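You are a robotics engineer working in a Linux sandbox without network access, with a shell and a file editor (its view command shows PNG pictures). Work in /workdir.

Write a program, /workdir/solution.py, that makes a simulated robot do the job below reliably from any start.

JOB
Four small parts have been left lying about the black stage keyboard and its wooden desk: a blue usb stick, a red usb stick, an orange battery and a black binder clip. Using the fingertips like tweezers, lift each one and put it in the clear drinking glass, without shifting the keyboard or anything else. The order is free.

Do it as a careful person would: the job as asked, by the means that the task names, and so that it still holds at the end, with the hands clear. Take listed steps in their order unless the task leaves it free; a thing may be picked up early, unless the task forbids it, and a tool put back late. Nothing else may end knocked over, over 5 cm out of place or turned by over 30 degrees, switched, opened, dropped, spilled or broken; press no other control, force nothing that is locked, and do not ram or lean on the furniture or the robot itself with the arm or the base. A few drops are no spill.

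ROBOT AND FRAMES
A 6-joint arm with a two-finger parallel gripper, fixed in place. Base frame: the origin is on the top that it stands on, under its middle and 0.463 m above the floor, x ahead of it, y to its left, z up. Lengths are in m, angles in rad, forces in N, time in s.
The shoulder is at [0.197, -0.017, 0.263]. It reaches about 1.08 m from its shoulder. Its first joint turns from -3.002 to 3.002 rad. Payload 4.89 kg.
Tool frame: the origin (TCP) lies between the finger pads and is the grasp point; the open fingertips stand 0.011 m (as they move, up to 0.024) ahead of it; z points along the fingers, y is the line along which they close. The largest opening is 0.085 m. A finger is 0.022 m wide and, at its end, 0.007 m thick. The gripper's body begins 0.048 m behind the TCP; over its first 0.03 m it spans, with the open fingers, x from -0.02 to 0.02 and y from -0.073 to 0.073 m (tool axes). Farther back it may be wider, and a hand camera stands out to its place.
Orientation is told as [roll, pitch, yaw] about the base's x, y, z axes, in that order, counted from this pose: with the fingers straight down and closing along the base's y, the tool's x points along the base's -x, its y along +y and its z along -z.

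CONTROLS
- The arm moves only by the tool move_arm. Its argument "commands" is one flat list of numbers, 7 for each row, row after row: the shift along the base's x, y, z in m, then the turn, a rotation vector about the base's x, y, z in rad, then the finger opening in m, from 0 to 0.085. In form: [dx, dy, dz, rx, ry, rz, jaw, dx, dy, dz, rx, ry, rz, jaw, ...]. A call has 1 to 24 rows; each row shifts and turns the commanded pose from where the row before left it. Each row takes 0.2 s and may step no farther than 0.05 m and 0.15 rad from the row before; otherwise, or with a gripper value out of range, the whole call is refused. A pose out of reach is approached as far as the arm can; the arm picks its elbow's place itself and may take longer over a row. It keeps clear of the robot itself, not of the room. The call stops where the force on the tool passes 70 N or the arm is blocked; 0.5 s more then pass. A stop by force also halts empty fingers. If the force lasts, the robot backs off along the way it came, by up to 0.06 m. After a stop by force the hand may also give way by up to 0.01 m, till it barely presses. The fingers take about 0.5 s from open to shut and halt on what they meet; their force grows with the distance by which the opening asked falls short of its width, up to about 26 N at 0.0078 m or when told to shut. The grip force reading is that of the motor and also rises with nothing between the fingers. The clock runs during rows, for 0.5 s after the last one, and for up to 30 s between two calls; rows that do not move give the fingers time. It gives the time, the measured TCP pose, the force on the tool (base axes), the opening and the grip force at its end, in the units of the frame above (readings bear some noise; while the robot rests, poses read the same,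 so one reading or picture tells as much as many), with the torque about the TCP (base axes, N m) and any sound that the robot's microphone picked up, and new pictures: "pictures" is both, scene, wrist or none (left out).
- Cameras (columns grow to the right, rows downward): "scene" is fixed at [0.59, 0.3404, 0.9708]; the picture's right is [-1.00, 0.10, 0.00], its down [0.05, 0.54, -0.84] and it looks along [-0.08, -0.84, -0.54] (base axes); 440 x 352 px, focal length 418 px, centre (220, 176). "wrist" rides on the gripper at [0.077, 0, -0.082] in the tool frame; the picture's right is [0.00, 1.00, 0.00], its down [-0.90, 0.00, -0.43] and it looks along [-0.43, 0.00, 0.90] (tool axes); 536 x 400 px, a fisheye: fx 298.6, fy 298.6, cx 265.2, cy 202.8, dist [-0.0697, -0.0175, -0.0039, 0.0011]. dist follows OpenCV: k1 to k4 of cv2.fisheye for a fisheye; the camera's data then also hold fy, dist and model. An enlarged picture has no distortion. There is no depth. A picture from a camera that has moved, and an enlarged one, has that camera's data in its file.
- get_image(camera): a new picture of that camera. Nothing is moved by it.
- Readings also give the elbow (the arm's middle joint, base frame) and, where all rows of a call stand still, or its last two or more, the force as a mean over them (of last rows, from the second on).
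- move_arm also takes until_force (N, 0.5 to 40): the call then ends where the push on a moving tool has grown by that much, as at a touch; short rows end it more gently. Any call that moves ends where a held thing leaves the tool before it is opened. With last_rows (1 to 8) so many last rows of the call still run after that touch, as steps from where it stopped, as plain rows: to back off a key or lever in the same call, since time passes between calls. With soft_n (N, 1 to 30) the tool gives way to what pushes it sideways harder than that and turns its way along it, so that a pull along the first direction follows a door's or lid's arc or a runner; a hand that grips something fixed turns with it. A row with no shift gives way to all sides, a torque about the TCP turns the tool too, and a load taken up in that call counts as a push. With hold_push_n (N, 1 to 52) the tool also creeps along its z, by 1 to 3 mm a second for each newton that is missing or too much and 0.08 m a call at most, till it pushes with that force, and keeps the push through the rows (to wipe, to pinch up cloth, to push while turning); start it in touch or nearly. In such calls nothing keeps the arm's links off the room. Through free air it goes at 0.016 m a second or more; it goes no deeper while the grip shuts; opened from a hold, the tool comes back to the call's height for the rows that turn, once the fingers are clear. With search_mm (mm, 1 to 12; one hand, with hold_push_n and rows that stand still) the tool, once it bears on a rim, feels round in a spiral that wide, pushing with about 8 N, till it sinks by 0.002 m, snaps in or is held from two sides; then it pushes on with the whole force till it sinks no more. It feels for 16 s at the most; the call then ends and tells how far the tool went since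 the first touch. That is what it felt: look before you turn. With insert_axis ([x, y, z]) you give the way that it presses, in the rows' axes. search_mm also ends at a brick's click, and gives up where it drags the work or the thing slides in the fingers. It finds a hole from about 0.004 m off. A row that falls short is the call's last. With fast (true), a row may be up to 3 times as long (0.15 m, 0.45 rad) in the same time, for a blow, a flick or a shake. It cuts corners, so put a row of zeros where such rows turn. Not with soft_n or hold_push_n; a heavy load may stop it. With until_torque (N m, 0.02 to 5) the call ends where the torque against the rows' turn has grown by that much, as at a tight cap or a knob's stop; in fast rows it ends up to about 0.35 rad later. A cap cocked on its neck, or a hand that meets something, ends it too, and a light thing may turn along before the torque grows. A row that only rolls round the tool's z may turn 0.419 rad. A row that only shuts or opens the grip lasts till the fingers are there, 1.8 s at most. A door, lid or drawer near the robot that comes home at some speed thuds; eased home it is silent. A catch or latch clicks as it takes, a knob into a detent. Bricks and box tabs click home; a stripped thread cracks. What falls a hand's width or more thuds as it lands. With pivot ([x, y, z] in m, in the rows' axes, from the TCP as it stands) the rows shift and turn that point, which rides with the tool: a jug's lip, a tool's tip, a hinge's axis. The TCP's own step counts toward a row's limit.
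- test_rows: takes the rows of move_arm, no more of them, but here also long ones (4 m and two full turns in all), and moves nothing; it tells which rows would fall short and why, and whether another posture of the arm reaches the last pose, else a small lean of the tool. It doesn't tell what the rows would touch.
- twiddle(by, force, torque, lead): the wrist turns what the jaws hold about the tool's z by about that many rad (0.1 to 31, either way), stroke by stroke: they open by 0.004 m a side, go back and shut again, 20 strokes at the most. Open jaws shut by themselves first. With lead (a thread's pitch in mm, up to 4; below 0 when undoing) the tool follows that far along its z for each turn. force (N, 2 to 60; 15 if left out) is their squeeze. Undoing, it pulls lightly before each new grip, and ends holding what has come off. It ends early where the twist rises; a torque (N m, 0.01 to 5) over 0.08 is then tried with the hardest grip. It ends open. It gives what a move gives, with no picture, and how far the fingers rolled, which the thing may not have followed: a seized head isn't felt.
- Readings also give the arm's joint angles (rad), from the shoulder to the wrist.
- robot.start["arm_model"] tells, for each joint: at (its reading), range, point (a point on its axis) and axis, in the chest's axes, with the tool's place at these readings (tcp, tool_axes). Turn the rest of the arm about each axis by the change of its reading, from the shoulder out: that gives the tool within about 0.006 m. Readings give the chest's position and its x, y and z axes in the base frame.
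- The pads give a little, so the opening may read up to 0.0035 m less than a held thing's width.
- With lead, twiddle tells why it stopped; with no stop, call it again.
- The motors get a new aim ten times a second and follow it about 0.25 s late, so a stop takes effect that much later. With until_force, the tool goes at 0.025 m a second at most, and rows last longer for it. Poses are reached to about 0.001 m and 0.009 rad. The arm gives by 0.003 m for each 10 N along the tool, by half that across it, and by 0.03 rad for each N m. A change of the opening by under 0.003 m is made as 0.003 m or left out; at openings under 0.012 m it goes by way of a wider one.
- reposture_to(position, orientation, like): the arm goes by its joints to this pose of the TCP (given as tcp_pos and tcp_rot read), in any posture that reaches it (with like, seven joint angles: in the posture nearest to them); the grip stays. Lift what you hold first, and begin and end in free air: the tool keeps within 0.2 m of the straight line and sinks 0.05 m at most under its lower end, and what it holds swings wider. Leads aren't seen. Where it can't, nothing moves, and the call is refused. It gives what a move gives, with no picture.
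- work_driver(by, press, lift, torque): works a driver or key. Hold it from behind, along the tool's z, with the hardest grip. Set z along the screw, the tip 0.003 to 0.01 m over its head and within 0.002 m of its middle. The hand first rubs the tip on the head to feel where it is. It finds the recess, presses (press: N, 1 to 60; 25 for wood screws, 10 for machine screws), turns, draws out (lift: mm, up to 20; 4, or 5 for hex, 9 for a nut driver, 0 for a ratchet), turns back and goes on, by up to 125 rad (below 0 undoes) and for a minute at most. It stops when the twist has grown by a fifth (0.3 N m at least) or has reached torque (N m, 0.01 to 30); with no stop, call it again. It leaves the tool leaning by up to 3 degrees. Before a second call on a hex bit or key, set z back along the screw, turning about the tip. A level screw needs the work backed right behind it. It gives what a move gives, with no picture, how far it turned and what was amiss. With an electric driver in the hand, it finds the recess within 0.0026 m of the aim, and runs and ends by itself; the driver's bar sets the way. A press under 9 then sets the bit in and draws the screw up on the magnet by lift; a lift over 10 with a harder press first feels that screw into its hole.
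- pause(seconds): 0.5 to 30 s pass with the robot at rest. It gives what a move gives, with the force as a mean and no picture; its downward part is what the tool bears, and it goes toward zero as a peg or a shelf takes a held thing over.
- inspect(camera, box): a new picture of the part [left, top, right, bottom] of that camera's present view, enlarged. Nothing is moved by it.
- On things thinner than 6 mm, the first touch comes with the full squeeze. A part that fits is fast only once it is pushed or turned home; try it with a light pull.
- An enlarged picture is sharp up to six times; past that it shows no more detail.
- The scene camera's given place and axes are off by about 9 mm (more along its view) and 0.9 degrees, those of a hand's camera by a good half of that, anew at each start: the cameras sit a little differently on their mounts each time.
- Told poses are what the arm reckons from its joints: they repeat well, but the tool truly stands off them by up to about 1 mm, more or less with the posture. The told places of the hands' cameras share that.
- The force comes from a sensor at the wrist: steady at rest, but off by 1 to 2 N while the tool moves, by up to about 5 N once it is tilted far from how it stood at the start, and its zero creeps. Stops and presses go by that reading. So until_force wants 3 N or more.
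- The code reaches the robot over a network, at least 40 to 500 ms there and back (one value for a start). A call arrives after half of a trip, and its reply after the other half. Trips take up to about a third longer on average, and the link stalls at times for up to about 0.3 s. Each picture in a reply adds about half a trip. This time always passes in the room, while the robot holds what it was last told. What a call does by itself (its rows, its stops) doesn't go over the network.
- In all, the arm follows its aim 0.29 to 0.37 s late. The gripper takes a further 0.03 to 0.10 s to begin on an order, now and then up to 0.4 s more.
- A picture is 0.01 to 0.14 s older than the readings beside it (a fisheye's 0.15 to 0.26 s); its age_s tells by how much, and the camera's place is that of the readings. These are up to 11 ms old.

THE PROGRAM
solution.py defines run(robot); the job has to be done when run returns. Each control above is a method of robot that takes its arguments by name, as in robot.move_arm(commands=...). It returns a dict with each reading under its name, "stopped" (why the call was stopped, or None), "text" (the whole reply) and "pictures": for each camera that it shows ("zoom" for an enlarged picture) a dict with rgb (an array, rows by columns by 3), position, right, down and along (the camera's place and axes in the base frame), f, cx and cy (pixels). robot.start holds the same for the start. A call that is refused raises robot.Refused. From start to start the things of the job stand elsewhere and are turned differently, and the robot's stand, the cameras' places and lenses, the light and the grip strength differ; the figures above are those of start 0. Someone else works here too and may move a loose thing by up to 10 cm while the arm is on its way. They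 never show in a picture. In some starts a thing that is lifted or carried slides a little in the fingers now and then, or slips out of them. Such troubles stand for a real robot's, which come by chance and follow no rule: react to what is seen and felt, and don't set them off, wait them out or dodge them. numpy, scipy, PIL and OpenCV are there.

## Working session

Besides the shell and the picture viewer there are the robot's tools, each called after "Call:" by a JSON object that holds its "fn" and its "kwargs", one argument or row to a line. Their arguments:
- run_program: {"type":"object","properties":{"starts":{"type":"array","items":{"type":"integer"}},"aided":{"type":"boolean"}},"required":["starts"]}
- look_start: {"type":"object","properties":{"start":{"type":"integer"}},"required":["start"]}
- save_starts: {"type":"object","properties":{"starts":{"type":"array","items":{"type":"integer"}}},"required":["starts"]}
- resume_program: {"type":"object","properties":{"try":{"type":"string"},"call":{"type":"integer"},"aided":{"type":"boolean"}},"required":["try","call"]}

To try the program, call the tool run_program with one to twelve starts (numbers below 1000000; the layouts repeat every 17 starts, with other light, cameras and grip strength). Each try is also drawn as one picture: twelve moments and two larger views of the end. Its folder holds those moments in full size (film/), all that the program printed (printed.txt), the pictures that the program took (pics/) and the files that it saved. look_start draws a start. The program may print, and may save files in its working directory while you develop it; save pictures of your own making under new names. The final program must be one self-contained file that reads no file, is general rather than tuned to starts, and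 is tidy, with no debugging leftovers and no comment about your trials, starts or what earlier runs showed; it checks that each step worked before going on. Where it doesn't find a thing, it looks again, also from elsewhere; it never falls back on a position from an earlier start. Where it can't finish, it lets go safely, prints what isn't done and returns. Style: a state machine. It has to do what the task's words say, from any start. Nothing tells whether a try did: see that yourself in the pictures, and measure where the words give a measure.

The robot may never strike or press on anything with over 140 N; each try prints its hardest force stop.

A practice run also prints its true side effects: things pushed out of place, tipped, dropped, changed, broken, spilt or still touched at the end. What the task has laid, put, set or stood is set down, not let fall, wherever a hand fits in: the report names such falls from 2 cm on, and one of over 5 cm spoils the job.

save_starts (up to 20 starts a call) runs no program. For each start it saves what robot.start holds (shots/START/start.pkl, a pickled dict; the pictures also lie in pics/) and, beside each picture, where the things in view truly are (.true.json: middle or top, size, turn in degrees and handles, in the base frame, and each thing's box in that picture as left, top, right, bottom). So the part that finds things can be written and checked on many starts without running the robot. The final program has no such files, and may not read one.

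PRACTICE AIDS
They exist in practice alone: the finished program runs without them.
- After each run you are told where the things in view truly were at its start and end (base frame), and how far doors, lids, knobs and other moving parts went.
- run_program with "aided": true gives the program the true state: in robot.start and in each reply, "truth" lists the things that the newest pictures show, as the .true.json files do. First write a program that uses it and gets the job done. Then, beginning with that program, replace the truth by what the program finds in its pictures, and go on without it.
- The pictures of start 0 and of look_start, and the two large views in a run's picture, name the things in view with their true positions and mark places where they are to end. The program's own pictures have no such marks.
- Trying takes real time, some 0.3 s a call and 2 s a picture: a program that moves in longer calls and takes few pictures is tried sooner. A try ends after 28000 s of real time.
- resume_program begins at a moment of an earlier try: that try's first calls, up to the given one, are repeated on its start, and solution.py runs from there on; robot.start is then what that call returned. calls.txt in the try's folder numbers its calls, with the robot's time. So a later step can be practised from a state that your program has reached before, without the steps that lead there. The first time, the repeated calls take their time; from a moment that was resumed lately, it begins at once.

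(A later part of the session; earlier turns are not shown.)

```bash
cd /workdir && ls dev dev/src && wc -l dev/src/* && cat dev/src/a_head.py dev/src/b_view.py
```

```text
dev:
base.py
build.py
data.py
gather1.py
gather2.py
hook.py
kin.py
mont.py
off.py
prep.py
sol.py
src
t1.py
t10.py
t11.py
t12.py
t13.py
t2.py
t3.py
t4.py
t5.py
t6.py
t7.py
t8.py
t9.py
vis.py

dev/src:
a_head.py
b_view.py
c_find.py
d_room.py
e_job.py
   95 dev/src/a_head.py
  201 dev/src/b_view.py
  268 dev/src/c_find.py
  279 dev/src/d_room.py
  446 dev/src/e_job.py
 1289 total
"""Pick two USB sticks, a battery and a binder clip off a keyboard and its desk and put them in a glass.

The hand camera surveys the place from many sides. Those pictures calibrate the camera and give a point
cloud, against which every motion is planned. Each part is then measured from close by, pinched, carried
and let go as deep in the glass as the hand fits. The class Job at the end is the state machine.

A pose is [x, y, z, lean about x, lean about y, yaw]: the downward tool, turned by yaw and then leaned.
"""
from dataclasses import dataclass
from itertools import product

import cv2
import numpy as np
from scipy import ndimage
from scipy.optimize import least_squares
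from scipy.sparse import coo_matrix
from scipy.sparse.csgraph import connected_components
from scipy.spatial.transform import Rotation

UP = np.array([0.0, 0.0, 1.0])
TOOL_DOWN = np.diag([-1.0, 1.0, -1.0])
JAW_OPEN = 0.085
CAMERA_IN_TOOL = np.array([0.077, 0.0, -0.082])
TOOL_Z_IN_CAMERA = np.array([0.0, -0.431, 0.902])

GLASS_HEIGHT = 0.085
GLASS_RADIUS = 0.0408
GLASS_WALL = 0.0024
GLASS_TAPER = 0.08
GLASS_FLOOR = 0.011

RELEASE_PLAY = 0.004    # by how much the fingers open inside the glass
BLOCKED = 50.0          # the cost of a pose that can't be taken


class Setback(Exception):
    """A step didn't work out; the job goes on another way."""


# ---------------------------------------------------------------- geometry

def turn(vector):
    """Rotation matrix (or matrices) of a rotation vector."""
    return Rotation.from_rotvec(vector).as_matrix()


def unit(vectors):
    return vectors / np.linalg.norm(vectors, axis=-1, keepdims=True)


def wrap(angle, period=2 * np.pi):
    return (angle + period / 2) % period - period / 2


def heading(vector):
    return np.arctan2(vector[..., 1], vector[..., 0])


def level(angle):
    """Horizontal unit vector(s) with that heading."""
    return np.stack([np.cos(angle), np.sin(angle), np.zeros_like(angle)], -1)


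def tool_axes(poses):
    flat = np.reshape(poses, (-1, 6))
    axes = turn(np.c_[flat[:, 3:5], np.zeros(len(flat))]) @ turn(flat[:, 5:] * UP) @ TOOL_DOWN
    return axes.reshape(np.shape(poses)[:-1] + (3, 3))


def pose_of(position, axes):
    """The pose with these tool axes; its yaw lies within half a turn of zero."""
    tilt = np.cross(UP, -axes[:, 2])
    lean = tilt / np.sinc(np.arccos(np.clip(-axes[2, 2], -1, 1)) / np.pi)
    return np.r_[position, lean[:2], heading(-turn(-lean) @ axes[:, 0])]


def shifted(pose, shift):
    return pose + np.concatenate([shift, np.zeros_like(shift)], -1)


def along(polyline, spacing):
    """Evenly spaced points on a polyline, each with its tangent."""
    points, tangents = [], []
    for a, b in zip(np.array(polyline[:-1], float), np.array(polyline[1:], float)):
        count = max(1, round(np.linalg.norm(b - a) / spacing))
        points += [a + (b - a) * (k + 0.5) / count for k in range(count)]
        tangents += [unit(b - a)] * count
    return np.array(points), np.array(tangents)


def tip_reach(jaw):
    """How far the fingertips stand ahead of the TCP at an opening."""
    return 0.0104 + np.sqrt(0.05715 ** 2 - (0.0376 - (JAW_OPEN - jaw) / 2) ** 2) - 0.04304


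# ---------------------------------------------------------------- pictures

class View:
    """A picture of the hand camera, fisheye or enlarged, with the hand's pose at that moment."""

    def __init__(self, picture, pose, jaw, mount):
        self.rgb = picture["rgb"]
        self.size = np.array(self.rgb.shape[1::-1])
        self.focal = np.array([picture["f"], picture.get("fy", picture["f"])], float)
        self.centre = np.array([picture["cx"], picture["cy"]], float)
        self.dist = picture.get("dist")
        self.pose, self.jaw = pose, jaw
        self.told_origin = np.array(picture["position"], float)
        left, _, right = np.linalg.svd(np.array([picture[k] for k in ("right", "down", "along")], float).T)
        self.told_axes = left @ right
        self.correct(mount)

    def correct(self, mount):
        """Applies the camera's offset on its mount: a shift and a turn in the camera's own axes."""
        self.origin = self.told_origin + self.told_axes @ mount[:3]
        self.axes = self.told_axes @ turn(mount[3:])
        self.clear = self._clear_of_hand()

    def _distortion(self, angle):
        square, k = angle * angle, self.dist
        return 1 + square * (k[0] + square * (k[1] + square * (k[2] + square * k[3])))

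    def project(self, points):
        local = (points - self.origin) @ self.axes
        if self.dist is None:
            return self.centre + self.focal * local[..., :2] / np.maximum(local[..., 2:], 1e-4)
        radius = np.hypot(local[..., 0], local[..., 1]) + 1e-9
        angle = np.minimum(np.arctan2(radius, local[..., 2]), 1.4)
        return self.centre + self.focal * local[..., :2] * (angle * self._distortion(angle) / radius)[..., None]

    def bearings(self, pixels):
        """Unit rays through the pixels, in the camera's axes."""
        flat = (pixels - self.centre) / self.focal
        radius = np.linalg.norm(flat, axis=-1) + 1e-9
        angle = np.arctan(radius)
        if self.dist is not None:
            for _ in range(15):
                angle = np.minimum(radius / self._distortion(angle), 1.4)
        return np.concatenate([flat * (np.sin(angle) / radius)[..., None], np.cos(angle)[..., None]], -1)

    def rays(self, pixels):
        return self.bearings(pixels) @ self.axes.T

    def on_level(self, pixels, height):
        """Where the pixels' rays meet a horizontal plane."""
        rays = self.rays(pixels)
        return self.origin + rays * (height - self.origin[2]) / np.minimum(rays[..., 2:], -0.05)

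    def sample(self, image, points):
        """The values of an image of this view at a grid of points, and whether those are in sight."""
        pixels = np.clip(self.project(points), -9, 9999).astype(np.float32)
        values = cv2.remap(image, pixels, None, cv2.INTER_LINEAR, borderMode=cv2.BORDER_REPLICATE)
        return values, cv2.remap(self.clear, pixels, None, cv2.INTER_NEAREST) > 0

    def _clear_of_hand(self, margin=0.005):
        mask = np.full(self.rgb.shape[:2], 255, np.uint8)
        tip, half, axes = tip_reach(self.jaw), self.jaw / 2, tool_axes(self.pose)
        boxes = [(0.011, half, half + 0.008, 0.0, 0.04), (0.012, half, half + 0.016, 0.018, 0.055),
                 (0.016, half - 0.003, half + 0.032, 0.042, 0.065), (0.016, half, 0.073, 0.055, 0.08),
                 (0.02, 0.0, 0.073, 0.075, 0.1)]
        for (x, inner, outer, near, far), side in product(boxes, (-1, 1)):
            corners = np.array(list(product(np.linspace(-x - margin, x + margin, 3),
                                            side * np.linspace(inner - margin, outer + margin, 4),
                                            tip - np.linspace(near - margin, far, 3))))
            pixels = np.clip(self.project(self.pose[:3] + corners @ axes.T), -5000, 5000)
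            cv2.fillConvexPoly(mask, cv2.convexHull(pixels.astype(np.int32)), 0)
        if self.dist is not None:
            rows, columns = np.indices(mask.shape)
            mask[np.hypot(columns - self.centre[0], rows - self.centre[1]) > 0.92 * self.focal[0]] = 0
        return mask


def feature_tracks(views):
    """Features seen in three views or more, as a bearing, a view number and a track number per sighting."""
    sift = cv2.SIFT_create(2500, contrastThreshold=0.012, edgeThreshold=12, enable_precise_upscale=True)
    bearings, descriptors = [], []
    for view in views:
        grey = (255 * (cv2.cvtColor(view.rgb, cv2.COLOR_RGB2GRAY) / 255) ** 0.7).astype(np.uint8)
        keys, described = sift.detectAndCompute(grey, cv2.erode(view.clear, np.ones((21, 21))))
        small = np.array([key.size < 14 for key in keys])
        bearings.append(view.bearings(np.array([key.pt for key in keys])[small]))
        descriptors.append(np.sqrt(described / described.sum(1, keepdims=True))[small])
    first = np.cumsum([0] + [len(b) for b in bearings])
    links = []
    for i, j in zip(*np.tril_indices(len(views), -1)):
        rays_i, rays_j = bearings[i] @ views[i].axes.T, bearings[j] @ views[j].axes.T
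        epipolar = unit(np.cross(rays_i, views[i].origin - views[j].origin))
        distance = 2 - 2 * descriptors[i] @ descriptors[j].T
        distance[(np.abs(epipolar @ rays_j.T) > 0.06) | (rays_i @ rays_j.T < 0.7)] = 2
        match = distance.argmin(1)
        best, second = np.partition(distance, 1, axis=1)[:, :2].T
        good = (best < 0.55 * second) & (best < 0.25) & (distance.argmin(0)[match] == np.arange(len(match)))
        links += zip(first[i] + np.flatnonzero(good), first[j] + match[good])
    graph = coo_matrix((np.ones(len(links)), np.array(links).T), (first[-1], first[-1]))
    track = connected_components(graph, directed=False)[1]
    number = np.repeat(np.arange(len(views)), np.diff(first))
    sightings = np.bincount(track)
    distinct = np.bincount(np.unique(track * len(views) + number) // len(views))
    keep = ((sightings >= 3) & (sightings == distinct))[track]
    return np.vstack(bearings)[keep], number[keep], np.unique(track[keep], return_inverse=True)[1]


def calibrate(views):
    """The camera's offset on its mount, by bundle adjustment over views with different hand turns."""
    bearings, number, track = feature_tracks(views)
    origins = np.array([view.told_origin for view in views])
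    axes = np.array([view.told_axes for view in views])

    def misses(values):
        each = values[6:].reshape(-1, 6) if len(values) > 6 else np.zeros((len(views), 6))
        start = (origins + axes @ values[:3] + each[:, :3])[number]
        rays = np.einsum("nij,nj->ni", (turn(each[:, 3:]) @ axes @ turn(values[3:6]))[number], bearings)
        across = np.eye(3) - rays[:, :, None] * rays[:, None, :]
        matrix, vector = np.zeros((track.max() + 1, 3, 3)), np.zeros((track.max() + 1, 3, 1))
        np.add.at(matrix, track, across)
        np.add.at(vector, track, across @ start[..., None])
        points = np.linalg.solve(matrix + 1e-9 * np.eye(3), vector)[..., 0]
        return (unit(points[track] - start) - rays) * views[0].focal[0]

    def adjusted(values, spread, **options):
        return least_squares(lambda v: np.r_[misses(v).ravel(), 0.35 * v / spread], values,
                             x_scale=spread, **options).x

    mount, spread = np.zeros(6), np.repeat([0.005, 0.01], 3)
    for scale, limit in ((3, 4), (1, 1.5), (0.5, 1)):
        mount = adjusted(mount, spread, loss="cauchy", f_scale=scale)
        worst = np.zeros(track.max() + 1)
        np.maximum.at(worst, track, np.linalg.norm(misses(mount), axis=1))
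        keep = worst[track] < max(limit, np.median(worst))
        bearings, number, track = bearings[keep], number[keep], np.unique(track[keep], return_inverse=True)[1]
    spread = np.r_[spread, np.tile(np.repeat([0.0003, 0.0005], 3), len(views))]
    return adjusted(np.r_[mount, np.zeros(6 * len(views))], spread, loss="soft_l1", f_scale=0.5, max_nfev=8)[:6]


def depth_map(view, others):
    """A point for every second pixel, by sweeping horizontal planes, and whether it can be trusted."""
    def grey(v):
        return cv2.GaussianBlur(np.sqrt(v.rgb.astype(np.float32).mean(2)), (0, 0), 1.0)

    def mean(image):
        return cv2.blur(image, (7, 7))

    rows, columns = np.indices(view.clear.shape)[:, ::2, ::2]
    rays = view.rays(np.stack([columns, rows], -1))
    slope = rays / np.minimum(rays[..., 2:], -0.2)
    drops = 1 / np.linspace(1 / (view.origin[2] + 0.5), 1 / 0.17, 110)
    own = grey(view)[::2, ::2].copy()
    own_mean = mean(own)
    own_variance = mean(own * own) - own_mean ** 2 + 0.003
    images, scores = [grey(other) for other in others], []
    for drop in drops:
        points = view.origin - slope[::2, ::2] * drop
        best, second = np.zeros_like(own), np.zeros_like(own)
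        for other, image in zip(others, images):
            pixels = cv2.warpAffine(other.project(points).astype(np.float32), 2 * np.eye(2, 3), own.shape[::-1],
                                    borderMode=cv2.BORDER_REPLICATE)
            seen = cv2.remap(image, pixels, None, cv2.INTER_LINEAR)
            seen_mean = mean(seen)
            variance = mean(seen * seen) - seen_mean ** 2 + 0.003
            match = (mean(own * seen) - own_mean * seen_mean) / np.sqrt(own_variance * variance)
            match *= cv2.remap(other.clear, pixels, None, cv2.INTER_NEAREST) > 0
            best, second = np.maximum(best, match), np.maximum(second, np.minimum(best, match))
        scores.append((best + second) / 2)
    scores = np.array(scores)
    peak = np.clip(scores.argmax(0), 1, len(drops) - 2)
    below, top, above = (np.take_along_axis(scores, peak[None] + k, 0)[0] for k in (-1, 0, 1))
    fraction = np.clip((above - below) / (2 * np.maximum(2 * top - above - below, 1e-4)), -0.5, 0.5)
    drop = np.interp(peak + fraction, np.arange(len(drops)), drops)
    return view.origin - slope * drop[..., None], (top > 0.7) & (view.clear[::2, ::2] > 0) & (rays[..., 2] < -0.4)


def point_cloud(views):
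    """The points on which the depth maps of at least three views agree."""
    maps = []
    for view in views:
        others = sorted((other for other in views if other is not view),
                        key=lambda other: np.linalg.norm(other.origin - view.origin)
                        + 0.1 * np.linalg.norm(other.axes[:, 2] - view.axes[:, 2]))
        maps.append(depth_map(view, others[:4]))
    cloud = []
    for view, (points, trusted) in zip(views, maps):
        points = points[trusted]
        tolerance = 0.004 + 0.02 * (view.origin[2] - points[:, 2]) ** 2
        agreeing, against = np.zeros(len(points)), np.zeros(len(points))
        for other, (other_points, other_trusted) in zip(views, maps):
            if other is not view:
                cells = np.rint(other.project(points) / 2).astype(int)
                inside = ((cells >= 0) & (cells < other_trusted.shape[::-1])).all(1)
                column, row = (cells * inside[:, None]).T
                seen, rise = inside & other_trusted[row, column], points[:, 2] - other_points[row, column, 2]
                agreeing += seen & (np.abs(rise) < tolerance)
                against += seen & (rise > 0.03)
        cloud.append(points[(agreeing >= 2) & (agreeing > against)])
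    return np.vstack(cloud)
```

```bash
cd /workdir && cat dev/src/c_find.py
```

```text
# ---------------------------------------------------------------- the things and how they are found

def blueness(red, green, blue):
    return np.minimum(blue - red, 1.6 * (blue - green)) / (blue + 40)


def redness(red, green, blue):
    return (red - green - 1.5 * np.maximum(green - blue, 0)) / (red + 40)


def orangeness(red, green, blue):
    return np.minimum(red - blue, np.minimum(2.2 * (red - green), 3.5 * (green - blue))) / (0.4 * red + 180)


def mirrored(*polylines):
    return [[(x, side * y, z) for x, y, z in line] for line in polylines for side in (1, -1)]


@dataclass(eq=False)
class Part:
    """A part in its own frame: the origin is the middle of the body, and x points to the narrow tail."""
    name: str
    body: tuple             # length, width and height of the piece that is pinched
    tail: tuple             # length and width of the plug, cap or handles
    pinch: float            # where along x the fingers close
    outline: list           # edges that show from above and tell the two ends apart
    colour: object = None   # evidence of the body's colour; without one the outline alone is matched
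    round: bool = False

    @property
    def least_score(self):
        """Rough sightings that score less than this aren't worth a closer look."""
        return 0.08 if self.colour else 0.33

    def hull(self):
        """Points whose convex hull is the body."""
        half = np.array(self.body) / 2
        if self.round:
            return np.array([(end * half[0], half[1] * np.cos(a), half[2] * np.sin(a))
                             for end in (-1, 1) for a in np.arange(24) * np.pi / 12])
        bevel = 0.0012
        bulges = unit(np.array([d for d in product((0, 1), repeat=3) if any(d)], float))
        return np.vstack([np.array(sign) * (half - bevel + bevel * bulges) for sign in product((-1, 1), repeat=3)])

    def corners(self):
        """Points that bound the whole part."""
        length, width, height = np.array(self.body) / 2
        return np.array([(x, y * side, z * top) for side, top in product((-1, 1), repeat=2) for x, y, z in
                         ((-length, width, height), (length, width, height),
                          (length + self.tail[0], self.tail[1] / 2, height / 2))])


PLUG = mirrored([(0.022, 0.006, 0.0022), (0.033, 0.006, 0.0022), (0.033, 0.0, 0.0022)])
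CAP = mirrored([(0.020, 0.007, 0.0), (0.029, 0.007, 0.0)], [(0.0292, 0.004, 0.006), (0.0292, 0.0, 0.006)])
CLIP = mirrored([(-0.0107, 0.0, 0.0085), (-0.0107, 0.016, 0.0085), (0.0052, 0.016, 0.0085), (0.0052, 0.0, 0.0085)],
                [(0.0097, 0.0127, 0.0), (0.0127, 0.0075, 0.0), (0.0162, 0.0054, 0.0), (0.0357, 0.0063, 0.0),
                 (0.0392, 0.0042, 0.0), (0.0402, 0.0, 0.0)])
RIM = [[GLASS_RADIUS * level(angle) for angle in np.linspace(0, 2 * np.pi, 73)]]

PARTS = [Part("binder clip", (0.024, 0.032, 0.017), (0.028, 0.013), 0.005, CLIP),
         Part("battery", (0.038, 0.014, 0.014), (0.012, 0.014), 0.005, CAP, orangeness, round=True),
         Part("blue USB stick", (0.042, 0.018, 0.008), (0.012, 0.012), 0.002, PLUG, blueness),
         Part("red USB stick", (0.042, 0.018, 0.008), (0.012, 0.012), 0.002, PLUG, redness)]


@dataclass
class Sighting:
    centre: np.ndarray
    axes: np.ndarray
    score: float

    def place(self, points):
        return self.centre + points @ self.axes.T


def patch(centre, half, cell):
    """A square horizontal grid of points, indexed by x and y."""
    steps = np.arange(-round(half / cell), round(half / cell) + 1) * cell
    return centre + np.stack(np.meshgrid(steps, steps, [0.0], indexing="ij"), -1)[:, :, 0]


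def cell_of(grid):
    return grid[1, 0, 0] - grid[0, 0, 0]


def seen_from_above(view, image, grid):
    """An image of a view laid out on a grid, with a weight that is zero where the view is of no use."""
    rays = grid - view.origin
    distance = np.linalg.norm(rays, axis=-1)
    pixels_per_cell = cell_of(grid) * view.focal[0] / distance.min()
    values, in_sight = view.sample(cv2.GaussianBlur(image, (0, 0), max(0.4 * pixels_per_cell, 0.4)), grid)
    steepness = -rays[..., 2] / distance
    return values, (in_sight * (steepness > 0.5) * (steepness / distance) ** 2).astype(np.float32)


def colour_image(part, view):
    channels = np.moveaxis(cv2.GaussianBlur(view.rgb.astype(np.float32), (0, 0), 0.7), -1, 0)
    return np.maximum(part.colour(*channels), 0)


def edge_field(views, grid, blur):
    """The edges that the views show on a grid, as complex numbers with twice the angle of their normals."""
    total, weights = 0, 1e-6
    for view in views:
        values, weight = seen_from_above(view, np.log(view.rgb.astype(np.float32) + 12), grid)
        if weight.any():
            weight *= cv2.erode(weight, np.ones((3, 3))) > 0
            slope = cv2.Sobel(values, -1, 0, 1) + 1j * cv2.Sobel(values, -1, 1, 0)
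            direction = ndimage.gaussian_filter((slope * slope).sum(-1), blur / cell_of(grid))
            energy = ndimage.gaussian_filter((np.abs(slope) ** 2).sum(-1), blur / cell_of(grid))
            grain = 3 * np.median(energy[weight >= weight.max() / 4]) + 1e-4
            total, weights = total + weight * direction / (energy + grain), weights + weight
    return total / weights + np.zeros(grid.shape[:2], np.complex64)


def outline_scores(outline, views, grid, yaws, blur):
    """How well the outline's edges show, for each yaw and with its origin at each point of the grid."""
    cell = cell_of(grid)
    samples = [along(line, cell / 2) for line in outline]
    points, tangents = (np.vstack(column) for column in zip(*samples))
    half = int(np.linalg.norm(points[:, :2], axis=1).max() / cell) + 2
    scores = np.zeros((len(yaws),) + grid.shape[:2], np.float32)
    for height in np.unique(points[:, 2]):
        field, layer = edge_field(views, grid + height * UP, blur), points[:, 2] == height
        for score, yaw in zip(scores, yaws):
            kernel = np.zeros((2 * half + 1, 2 * half + 1), complex)
            cells = np.rint((points[layer] @ turn(yaw * UP).T)[:, :2] / cell).astype(int) + half
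            np.add.at(kernel, tuple(cells.T), -np.exp(2j * (heading(tangents[layer]) + yaw)) / len(points))
            for piece in (np.real, np.imag):
                score += cv2.filter2D(np.float32(piece(field)), -1, piece(kernel), borderType=cv2.BORDER_CONSTANT)
    return scores


def colour_scores(part, views, grid, yaws):
    """By how much a bar of the body's size has more of its colour than any of the bar's four flanks."""
    layers = [seen_from_above(view, colour_image(part, view), grid) for view in views]
    colour = sum(values * weight for values, weight in layers) / (sum(weight for _, weight in layers) + 1e-6)
    length, width = np.array(part.body[:2]) / 2
    offsets, scores = patch(np.zeros(3), length + 0.011, cell_of(grid)), []
    for yaw in yaws:
        x, y, _ = np.moveaxis(offsets @ turn(yaw * UP), -1, 0)
        regions = [(np.abs(x) < length) & (np.abs(y) < width)]
        for side in (-1, 1):
            regions += [(np.abs(x) < length) & (np.abs(side * y - width - 0.005) < 0.004),
                        (np.abs(y) < width) & (np.abs(side * x - length - 0.005) < 0.004)]
        inside, *flanks = (cv2.filter2D(colour, -1, region / region.sum()) for region in regions)
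        scores.append(inside - np.max(flanks, 0))
    return np.array(scores)


def peaks(scores, grid, yaws, count=1):
    """The best separate maxima of a score volume, best first."""
    best = scores.max(0)
    tops = np.argwhere(best == ndimage.maximum_filter(best, round(0.03 / cell_of(grid))))
    tops = tops[np.argsort(-best[tuple(tops.T)])[:count]]
    return [Sighting(grid[i, j], turn(yaws[scores[:, i, j].argmax()] * UP), best[i, j]) for i, j in tops]


def spot(part, views, grid, count=1, allowed=True):
    """Rough sightings of a part whose middle may be at any allowed point of the grid."""
    if part.colour:
        yaws = np.radians(np.arange(0, 180, 12))
        return peaks(colour_scores(part, views, grid, yaws) * allowed, grid, yaws, count)
    cell = cell_of(grid)
    yaws = np.arange(0, 2 * np.pi, cell / 0.012)
    return peaks(outline_scores(part.outline, views, grid, yaws, cell) * allowed, grid, yaws, count)


def fit_outline(outline, views, rough, yaw_steps):
    """A sighting made exact by matching its outline on a fine grid."""
    grid = patch(rough.centre, 0.05, 0.0004)
    yaws = heading(rough.axes[:, 0]) + np.radians(yaw_steps)
    near = np.linalg.norm(grid - rough.centre, axis=-1) < 0.005
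    return peaks(outline_scores(outline, views, grid, yaws, 0.0006) * near, grid, yaws)[0]


def colour_rim(part, view, image, sighting, span):
    """Points on the body's silhouette, each with its normal and the pixel within span where the colour ends."""
    hull = part.hull()
    ring = hull[cv2.convexHull(view.project(sighting.place(hull)).astype(np.float32), returnPoints=False)[:, 0]]
    points, tangents = along(np.r_[ring, ring[:1]], 0.0015)
    hidden = (np.abs(points[:, 0]) > part.body[0] / 2 - 0.003) & (points @ sighting.axes[2] < 0.001)
    points, tangents = points[~hidden], tangents[~hidden]
    pixels = view.project(sighting.place(points))
    normals = unit(view.project(sighting.place(points + 0.001 * tangents)) - pixels)[:, ::-1] * [1, -1]
    scale = view.focal[0] / np.linalg.norm(sighting.centre - view.origin)
    steps = np.arange(-span, span, 0.0001)
    probes = (pixels[:, None] + scale * steps[:, None] * normals[:, None]).astype(np.float32)
    fall = -ndimage.gaussian_filter1d(cv2.remap(image, probes, None, cv2.INTER_LINEAR), 3, order=1, mode="nearest")
    fall *= 1 + 0.4 * steps / span
    found = cv2.remap(view.clear, probes, None, cv2.INTER_NEAREST).all(1) & (fall.max(1) > 0.004)
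    ends = probes[np.arange(len(probes)), fall.argmax(1)]
    return points[found], normals[found] / scale, ends[found], len(found)


def fit_colour(part, views, rough, roll=0.0):
    """A sighting made exact by fitting the body to the rim of its colour, scored by the share that fits.

    Any print on a flat top face has to coincide in the first and the last view, which fixes the height.
    """
    def sighting(values, score=0.0):
        return Sighting(values[:3], Rotation.from_euler("xyz", values[3:]).as_matrix(), score)

    def gaps(values):
        return np.concatenate([((view.project(sighting(values).place(points)) - ends) * normals).sum(1)
                               for view, (points, normals, ends, _) in zip(views, rims)]) / 0.0003

    def mismatch(values):
        first, last = (ndimage.map_coordinates(prints[k], views[k].project(sighting(values).place(face)).T[::-1],
                                               order=1) for k in (0, -1))
        return (first - last) / 0.04

    images, prints = [colour_image(part, view) for view in views], []
    for view, image in zip(views, images):
        millimetre = 0.001 * view.focal[0] / np.linalg.norm(rough.centre - view.origin)
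        prints.append(cv2.GaussianBlur(image, (0, 0), 0.4 * millimetre) - cv2.GaussianBlur(image, (0, 0), millimetre))
    face = patch(UP * part.body[2] / 2, part.body[0] / 2, 0.0006).reshape(-1, 3)
    face = face[(np.abs(face[:, :2]) < np.array(part.body[:2]) / 2 - 0.004).all(1) & (roll == 0) & (not part.round)]
    start = values = np.r_[rough.centre, roll, 0.0, heading(rough.axes[:, 0])]
    for span, weight in ((0.005, 0), (0.004, 0), (0.003, 1), (0.002, 2), (0.0015, 2)):
        spread = np.array([0.02, 0.02, 0.01, 0.03 if weight == 2 and not part.round else 0.001, 0.1, 1.0])
        rims = [colour_rim(part, view, image, sighting(values), span) for view, image in zip(views, images)]
        values = least_squares(lambda v: np.r_[gaps(v), weight * mismatch(v), (v - start) / spread], values,
                               loss="cauchy", f_scale=span / 0.001, x_scale=0.1 * spread, max_nfev=30).x
    return sighting(values, np.sum(np.abs(gaps(values)) < 2.5) / sum(rim[3] for rim in rims))


def outline_support(outline, views, sighting):
    """How well an edge shows at each millimetre of the outline that is in sight, from -1 to 1."""
    points, tangents = (np.vstack(column) for column in zip(*(along(line, 0.001) for line in outline)))
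    points, tangents = sighting.place(points), tangents @ sighting.axes.T
    grid = patch(np.r_[sighting.centre[:2], points[:, 2].mean()], 0.045, 0.0004)
    edges = edge_field(views, grid, 0.0008)[tuple(np.rint((points - grid[0, 0])[:, :2].T / cell_of(grid)).astype(int))]
    return -np.real(edges * np.exp(-2j * heading(tangents)))[edges != 0]


def measure(part, views, rough, desk):
    """The exact sighting of a part in close views from different places, or None if they don't show it."""
    if not part.colour:
        grid = patch(np.r_[rough.centre[:2], desk + part.body[2] / 2], 0.07, 0.0008)
        exact = fit_outline(part.outline, views, spot(part, views, grid)[0], np.arange(-4, 4.1, 0.5))
        return exact if exact.score > 0.45 else None
    spots = [spot(part, [view], patch(rough.centre, 0.06, 0.0008))[0] for view in views]
    if min(each.score for each in spots) < part.least_score:
        return None
    across = [np.eye(3) - np.outer(ray, ray) for ray in (unit(s.centre - v.origin) for s, v in zip(spots, views))]
    crossing = np.linalg.solve(sum(across), sum(a @ view.origin for a, view in zip(across, views)))
    start = Sighting(crossing, spots[0].axes, 0.0)
    exact = fit_colour(part, views, start)
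    if exact.score < 0.7 and not part.round:
        exact = max([exact] + [fit_colour(part, views, start, roll) for roll in (-0.6, 0.6, np.pi / 2)],
                    key=lambda each: each.score)
    if exact.score < 0.5:
        return None
    return max((exact, Sighting(exact.centre, exact.axes * [-1, -1, 1], exact.score)),
               key=lambda each: outline_support(part.outline, views, each).sum())


def find_rim(views, grid, allowed=True):
    """The middle of the glass's rim if the views show it at an allowed point of the grid, else None."""
    for rough in peaks(outline_scores(RIM, views, grid, [0.0], 0.0015) * allowed, grid, [0.0], 3):
        exact = fit_outline(RIM, views, rough, [0.0])
        support = outline_support(RIM, views, exact)
        if len(support) > 900 * np.pi * GLASS_RADIUS and np.percentile(support, 22) > 0.17:
            return exact.centre
    return None
```

```bash
cd /workdir && cat dev/src/d_room.py
```

```text
# ---------------------------------------------------------------- the room and the planning of motions

class Room:
    """The place as a point cloud shows it: the desk's height, the surfaces on it and distances to obstacles."""
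    CELL = 0.004
    THICKNESS = 0.045

    def __init__(self, cloud):
        radius = np.hypot(cloud[:, 0], cloud[:, 1])
        near = cloud[(radius > 0.4) & (radius < 0.9) & (cloud[:, 2] > 0.0)]
        layers = np.unique(np.floor(near / [0.01, 0.01, 0.002]).astype(int), axis=0)[:, 2]
        widest = 0.002 * (ndimage.uniform_filter1d(np.bincount(layers).astype(float), 3).argmax() + 0.5)
        self.desk = np.median(near[np.abs(near[:, 2] - widest) < 0.004, 2])
        self.middle = np.r_[np.percentile(near[near[:, 2] > self.desk - 0.01, :2], (1, 99), axis=0).mean(0), self.desk]
        self.grid = patch(self.middle, 0.44, self.CELL)
        self.corner = self.grid[0, 0] - 0.02 * UP
        self.shape = np.array(self.grid.shape[:2] + (round(0.46 / self.CELL),))
        cells = self.cells(cloud)
        inside = ((cells >= 0) & (cells < self.shape)).all(1)
        self.cloud = cloud[inside]
        self.glass = None
        self.build()

    def cells(self, points):
        return np.rint((points - self.corner) / self.CELL).astype(int)

    def build(self):
        counts = np.zeros(self.shape, np.float32)
        np.add.at(counts, tuple(self.cells(self.cloud).T), 1)
        solid = (counts > 0) & (ndimage.uniform_filter(counts, 3) * 27 > 5.5)
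        depth = round(self.THICKNESS / self.CELL) | 1
        solid = ndimage.maximum_filter1d(solid, depth, axis=2, origin=-(depth // 2))
        self.field = (ndimage.distance_transform_edt(~solid) * self.CELL).astype(np.float32)

        running = np.cumsum(counts[:, :, :round(0.18 / self.CELL)], 2)
        heights = self.corner[2] + self.CELL * (running >= running[..., -1:] / 2).argmax(2)
        gap, nearest = ndimage.distance_transform_edt(running[..., -1] == 0, return_indices=True)
        self.heights = ndimage.median_filter(heights[tuple(nearest)], 3)
        self.raised = ndimage.uniform_filter(np.float32(self.heights > self.desk + 0.05), 31)
        pieces = ndimage.label(gap <= 2)[0]
        top = ndimage.binary_fill_holes(pieces == np.bincount(pieces[pieces > 0]).argmax())
        self.inland = ndimage.distance_transform_edt(top) * self.CELL - 0.015
        self.work = (self.inland > -0.005) & (np.hypot(self.grid[..., 0], self.grid[..., 1]) < 0.93)

    def open_desk(self):
        """The points of the largest connected piece of bare desk."""
        pieces = ndimage.label(self.work & (np.abs(self.heights - self.desk) < 0.007))[0]
        return self.grid[pieces == np.bincount(pieces[pieces > 0]).argmax()]

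    def flatten(self, centre, radius, height):
        """Takes a loose thing that stands on the desk out of the cloud; build() makes that count."""
        within = np.linalg.norm((self.cloud - centre)[:, :2], axis=1) < radius
        self.cloud[within & (self.cloud[:, 2] < self.desk + height), 2] = self.desk

    def lookup(self, chart, points):
        cells = np.clip(self.cells(points), 0, self.shape - 1)
        return chart[cells[..., 0], cells[..., 1]]

    def surface(self, grid):
        """The grid, laid onto the surfaces on which a part may rest."""
        return grid + UP * (self.lookup(self.heights, grid) - grid[..., 2])[..., None]

    def distance(self, points):
        cells = np.moveaxis((points - self.corner) / self.CELL, -1, 0)
        return ndimage.map_coordinates(self.field, cells, order=1, mode="constant", cval=0.1)

    def glass_distance(self, points):
        """Distance to the wall of the glass, from inside or outside."""
        if self.glass is None:
            return np.ones(points.shape[:-1])
        x, y, z = np.moveaxis(points - self.glass, -1, 0)
        wall = GLASS_RADIUS + GLASS_TAPER * np.minimum(z, 0)
        return np.hypot(np.hypot(x, y) - wall, np.maximum(z, 0)) - GLASS_WALL / 2

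    @property
    def travel_height(self):
        """Nothing travels lower than this, wherever the glass was last seen."""
        return self.desk + GLASS_HEIGHT + 0.015


def hand_spheres(jaw):
    """Spheres [x, y, z, radius] in the tool frame that cover the hand and its camera."""
    tip, half = tip_reach(jaw), jaw / 2
    pivot = (0.0105, half + 0.0257, tip - 0.049)
    rods = [((0.0078, half + 0.0035, tip), (0.0078, half + 0.0035, tip - 0.024), 0.0038, 0.008),
            ((0.006, half + 0.006, tip - 0.02), pivot, 0.0055, 0.009),
            (pivot, (0.0105, 0.058 + 0.1 * jaw, -0.078), 0.0072, 0.014)]
    spheres = [(side * x, other * y, z, radius) for start, end, radius, spacing in rods
               for x, y, z in along([start, end], spacing)[0] for side, other in product((-1, 1), repeat=2)]
    spheres += [(side * x, other * y, z, 0.0072) for x, y, z in (pivot, (0.0105, 0.058 + 0.1 * jaw, -0.082))
                for side, other in product((-1, 1), repeat=2)]
    spheres += [(0.0, y, -0.072, 0.024) for y in (-0.024, 0.0, 0.024)]
    spheres += [(0.0, 0.0, -z, 0.04) for z in np.arange(0.11, 0.3, 0.025)]
    spheres += [(-0.04, 0.0, -0.1, 0.024), (-0.04, 0.0, -0.177, 0.015),
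                (0.082, 0.0, -0.098, 0.022), (0.055, 0.0, -0.108, 0.018)]
    return np.array(spheres)


def wrist_links(poses, axes):
    """Points along the wrist's links, and whether the arm can take each pose."""
    shoulder = np.array([0.06, 0.0, 0.263])
    centre = poses[..., :3] - 0.242 * axes[..., 2]
    spoke = centre - shoulder
    swing = heading(spoke) - np.arcsin(np.minimum(0.134 / np.hypot(spoke[..., 0], spoke[..., 1]), 1))
    sideways = level(swing + np.pi / 2)
    knee = centre - 0.1 * unit(np.cross(axes[..., 2], sideways))
    forearm = knee - 0.134 * sideways
    feasible = (np.linalg.norm(forearm - shoulder, axis=-1) < 0.805) & (np.abs(swing - poses[..., 5]) < 2.9)
    feasible &= (np.hypot(poses[..., 0], poses[..., 1]) > 0.42) & (np.linalg.norm(poses[..., 3:5], axis=-1) < 0.85)
    return np.stack([(centre + knee) / 2, knee, (knee + forearm) / 2, forearm], -2), feasible


def placed(poses, points):
    """Points of the tool frame in the base frame, for each pose."""
    return poses[..., None, :3] + points[:, :3] @ np.swapaxes(tool_axes(poses), -1, -2)


def strain(room, poses, spheres, glass=True):
    """How unwelcome each pose is: 0 in free air, about 1 when close to something, over BLOCKED when impossible."""
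    points = placed(poses, spheres)
    links, feasible = wrist_links(poses, tool_axes(poses))
    gap = np.minimum((room.distance(points) - spheres[:, 3]).min(-1), room.distance(links).min(-1) - 0.06)
    if glass:
        gap = np.minimum(gap, 2 * (room.glass_distance(points) - spheres[:, 3]).min(-1))
    return (np.maximum(1 - gap / 0.03, 0)) ** 2 + BLOCKED * ((gap < 0.0) | ~feasible)


def effort(start, poses):
    """A small cost for the way from one pose to others."""
    change = poses - start
    return 0.1 * np.linalg.norm(change[..., :3], axis=-1) + 0.02 * np.linalg.norm(change[..., 3:], axis=-1)


def leans(amounts, directions=8):
    return [np.zeros(2)] + [amount * level(angle)[:2] for amount in amounts
                            for angle in np.arange(directions) * 2 * np.pi / directions]


def yaws_near(position, count):
    """Yaws spread over the range that the last joint has at this place."""
    return heading(position) - 0.2 + np.linspace(-2.75, 2.75, count)


def plan_route(room, start, goal, spheres, carrying=False):
    """Poses that lead to the goal clear of the room; a carried part stays low and over the desk."""
    shares = np.linspace(0, 1, 14, endpoint=False)[:, None]

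    def cost(vias):
        corners = np.concatenate([np.broadcast_to(start, (len(vias), 1, 6)), vias,
                                  np.broadcast_to(goal, (len(vias), 1, 6))], 1)
        legs = np.diff(corners, axis=1)
        poses = corners[:, :-1, None] + legs[:, :, None] * shares
        lengths = np.linalg.norm(legs[..., :3], axis=-1) + 0.04 * np.linalg.norm(legs[..., 3:], axis=-1)
        lowest = poses[..., 2] - drop
        rate = 1 + 8 * strain(room, poses, spheres, glass=False) + 1000 * np.maximum(floor - lowest, 0)
        if carrying:
            rate += 10 * (lowest - floor) + 40 * np.maximum(0.07 - room.lookup(room.inland, poses[..., :3]), 0)
        return (rate.mean(-1) * lengths).sum(-1), poses

    drop = spheres[:, 2].max()
    floor = min(room.travel_height, start[2] - drop, goal[2] - drop)
    random = np.random.default_rng(0)
    vias = start + (goal - start) * np.array([[1 / 3], [2 / 3]])
    length = np.linalg.norm((goal - start)[:3]) + 0.04 * np.linalg.norm((goal - start)[3:])
    if cost(vias[None])[0][0] > 1.2 * length:
        spread = np.tile([0.07, 0.07, 0.06, 0.1, 0.1, 0.1 + 0.3 * abs(goal[5] - start[5])], (2, 1))
        best = vias[None]
        for _ in range(7):
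            trials = np.concatenate([best, vias + spread * random.standard_normal((90, 2, 6))])
            best = trials[np.argsort(cost(trials)[0])[:10]]
            vias, spread = best.mean(0), 0.7 * best.std(0) + 0.3 * spread
        vias = best[0]
    if strain(room, cost(vias[None])[1], spheres - [0, 0, 0, 0.003], glass=False).max() > BLOCKED:
        raise Setback("no free way for the hand")
    return [vias[0], vias[1], goal]


def plan_view(room, start, target, distance, direction, spheres, yaw=None):
    """A free pose from which the camera sees the target from about that distance and direction."""
    yaws = yaws_near(target, 17)
    poses = np.array([np.r_[0, 0, 0, lean, each] for each in yaws for lean in leans((0.25, 0.5, 0.75))])
    poses = shifted(poses, target - tool_axes(poses) @ [0.045, 0.0, distance + CAMERA_IN_TOOL[2]])
    sight = placed(poses, CAMERA_IN_TOOL[None])[:, 0] - target
    line = target + sight[:, None] * np.linspace(0.06 / distance, 1, 30)[:, None]
    cost = 3 * strain(room, poses, spheres) + np.linalg.norm(unit(sight) - unit(direction), axis=1)
    cost += 2 * (room.distance(line).min(1) < 0.008)
    cost += BLOCKED * (poses[:, 2] - spheres[:, 2].max() < room.travel_height)
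    cost += effort(start, poses) if yaw is None else 0.4 * np.abs(poses[:, 5] - yaw)
    if cost.min() > BLOCKED:
        raise Setback("no free place to look from")
    return poses[cost.argmin()]


@dataclass
class Grasp:
    pinch: np.ndarray       # the pose in which the fingers close
    hover: np.ndarray       # the pose from which the hand goes down
    aside: np.ndarray       # a pose beside that, for a second view
    width: float
    opening: float


def plan_grasp(room, start, part, sighting, variant, like=None):
    """How to pinch the part across its body, with the fingertips just above what it rests on."""
    length_axis = sighting.axes[:, 0]
    on_edge = abs(sighting.axes[2, 1]) > abs(sighting.axes[2, 2]) and not part.round
    width, height = part.body[:0:-1] if on_edge else part.body[1:]
    normal = sighting.axes[:, 1 if on_edge else 2]
    normal = normal * np.sign(normal[2])
    foot = sighting.centre - normal * height / 2
    on_desk = abs(foot[2] - room.desk) < 0.004 and normal[2] > 0.99
    if on_desk:
        foot, normal, length_axis = np.r_[foot[:2], room.desk], UP, level(heading(length_axis))
    shift, play, favourite = variant
    opening = width + play
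    spot_on_part = foot + (part.pinch + shift) * length_axis
    tips = np.array([(x, side * (jaw / 2 + y), tip_reach(jaw)) for jaw in (width, opening)
                     for x, y, side in product((-0.011, 0.011), (0.0, 0.007), (-1, 1))])
    poses, costs = [], []
    for way, pitch, roll in product((-1, 1), np.radians(np.arange(-40, 41, 8)), np.radians(np.arange(-30, 31, 6))):
        axes = np.c_[way * length_axis, np.cross(-normal, way * length_axis), -normal] @ turn([roll, pitch, 0.0])
        position = spot_on_part - tip_reach(width) * axes[:, 2]
        lowest = ((position + tips @ axes.T - foot) @ normal).min()
        pose = pose_of(position + normal * ((0.0007 if on_desk else 0.0013) - lowest), axes)
        pose[5] = heading(position) - 0.2 + wrap(pose[5] - heading(position) + 0.2)
        poses.append(pose)
        costs.append(1.5 * pitch ** 2 + (3 if part.round else 10) * roll ** 2 + 0.15 * (abs(pitch) + abs(roll)))
    poses, costs = np.array(poses), np.array(costs)
    axes = tool_axes(poses)
    rise = max(room.travel_height + 0.003 - foot[2], 0.05)
    hovers = shifted(poses, axes[..., 2] * rise / axes[:, 2:, 2])
    above_tips = hand_spheres(opening)
    line = poses + (hovers - poses) * np.linspace(0, 1, 7)[:, None, None]
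    costs += strain(room, line, above_tips[above_tips[:, 2] < tip_reach(opening) - 0.04]).max(0)
    costs += BLOCKED * ((room.glass_distance(placed(line, above_tips)) - above_tips[:, 3]).min((0, 2)) < 0.001)
    offsets = np.array([(-0.07, 0.0, 0.0), (-0.045, 0.04, 0.0), (-0.045, -0.04, 0.0)])
    asides = shifted(hovers, np.einsum("nij,kj->kni", axes, offsets))
    asides[..., 2] = np.maximum(asides[..., 2], hovers[:, 2])
    aside_costs = 0.5 * strain(room, asides, hand_spheres(opening + 0.016)) + 0.1 * (np.arange(3) != favourite)[:, None]
    costs += aside_costs.min(0)
    costs += effort(start, poses) if like is None else 2 * np.linalg.norm((poses - like)[:, 3:], axis=1)
    best = costs.argmin()
    if costs[best] > BLOCKED:
        raise Setback("no room for the hand at the " + part.name)
    return Grasp(poses[best], hovers[best], asides[aside_costs[:, best].argmin(), best], width, opening)


def plan_insertion(room, start, width, held):
    """The poses above and inside the glass between which the held points go in deepest, clear of everything."""
    hand = hand_spheres(width + RELEASE_PLAY)
    spheres = np.r_[hand, np.c_[held, np.zeros(len(held))]]
    tip = np.array([0.0, 0.0, tip_reach(width)])
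    options = np.array([np.r_[0, 0, 0, lean, yaw] for yaw in np.r_[start[5], yaws_near(room.glass, 19)]
                        for lean in leans((0.12, 0.24, 0.36, 0.48, 0.6), 12)])
    options = shifted(options, room.glass - 0.025 * UP - tool_axes(options) @ tip)
    ways = (UP - tool_axes(options)[..., 2]) / 2
    ways /= ways[:, 2:]
    lean = np.linalg.norm(options[:, 3:5], axis=1)
    line = shifted(options, ways * np.array([-0.012, 0.02, 0.055])[:, None, None])
    costs = strain(room, line, hand[hand[:, 2] < -0.03], glass=False).max(0) + 1.2 * lean ** 2 + 0.1 * lean
    costs += effort(start, options)
    rises = np.arange(0.05, -0.018, -0.002)
    offsets = patch(np.zeros(3), 0.012, 0.002).reshape(-1, 3)
    plans = []
    for index in np.argsort(costs)[:10]:
        poses = shifted(options[index], offsets[:, None] + ways[index] * rises[:, None])
        gaps = np.minimum.accumulate((room.glass_distance(placed(poses, spheres)) - spheres[:, 3]).min(-1), 1)
        best = np.clip(gaps, 0, 0.007).sum(1).argmax()
        last = max(np.sum(gaps[best] > 0.002) - 1, 0)
        inside = poses[best, last]
        lift = room.travel_height + 0.005 - placed(inside, spheres)[:, 2].min()
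        plans.append((costs[index] + 30 * (rises[last] - rises[-1]) + BLOCKED * (rises[last] > 0.01),
                      shifted(inside, ways[index] * lift), inside))
    cost, above, inside = min(plans, key=lambda plan: plan[0])
    if cost > BLOCKED:
        raise Setback("no room for the hand at the glass")
    return above, inside
```

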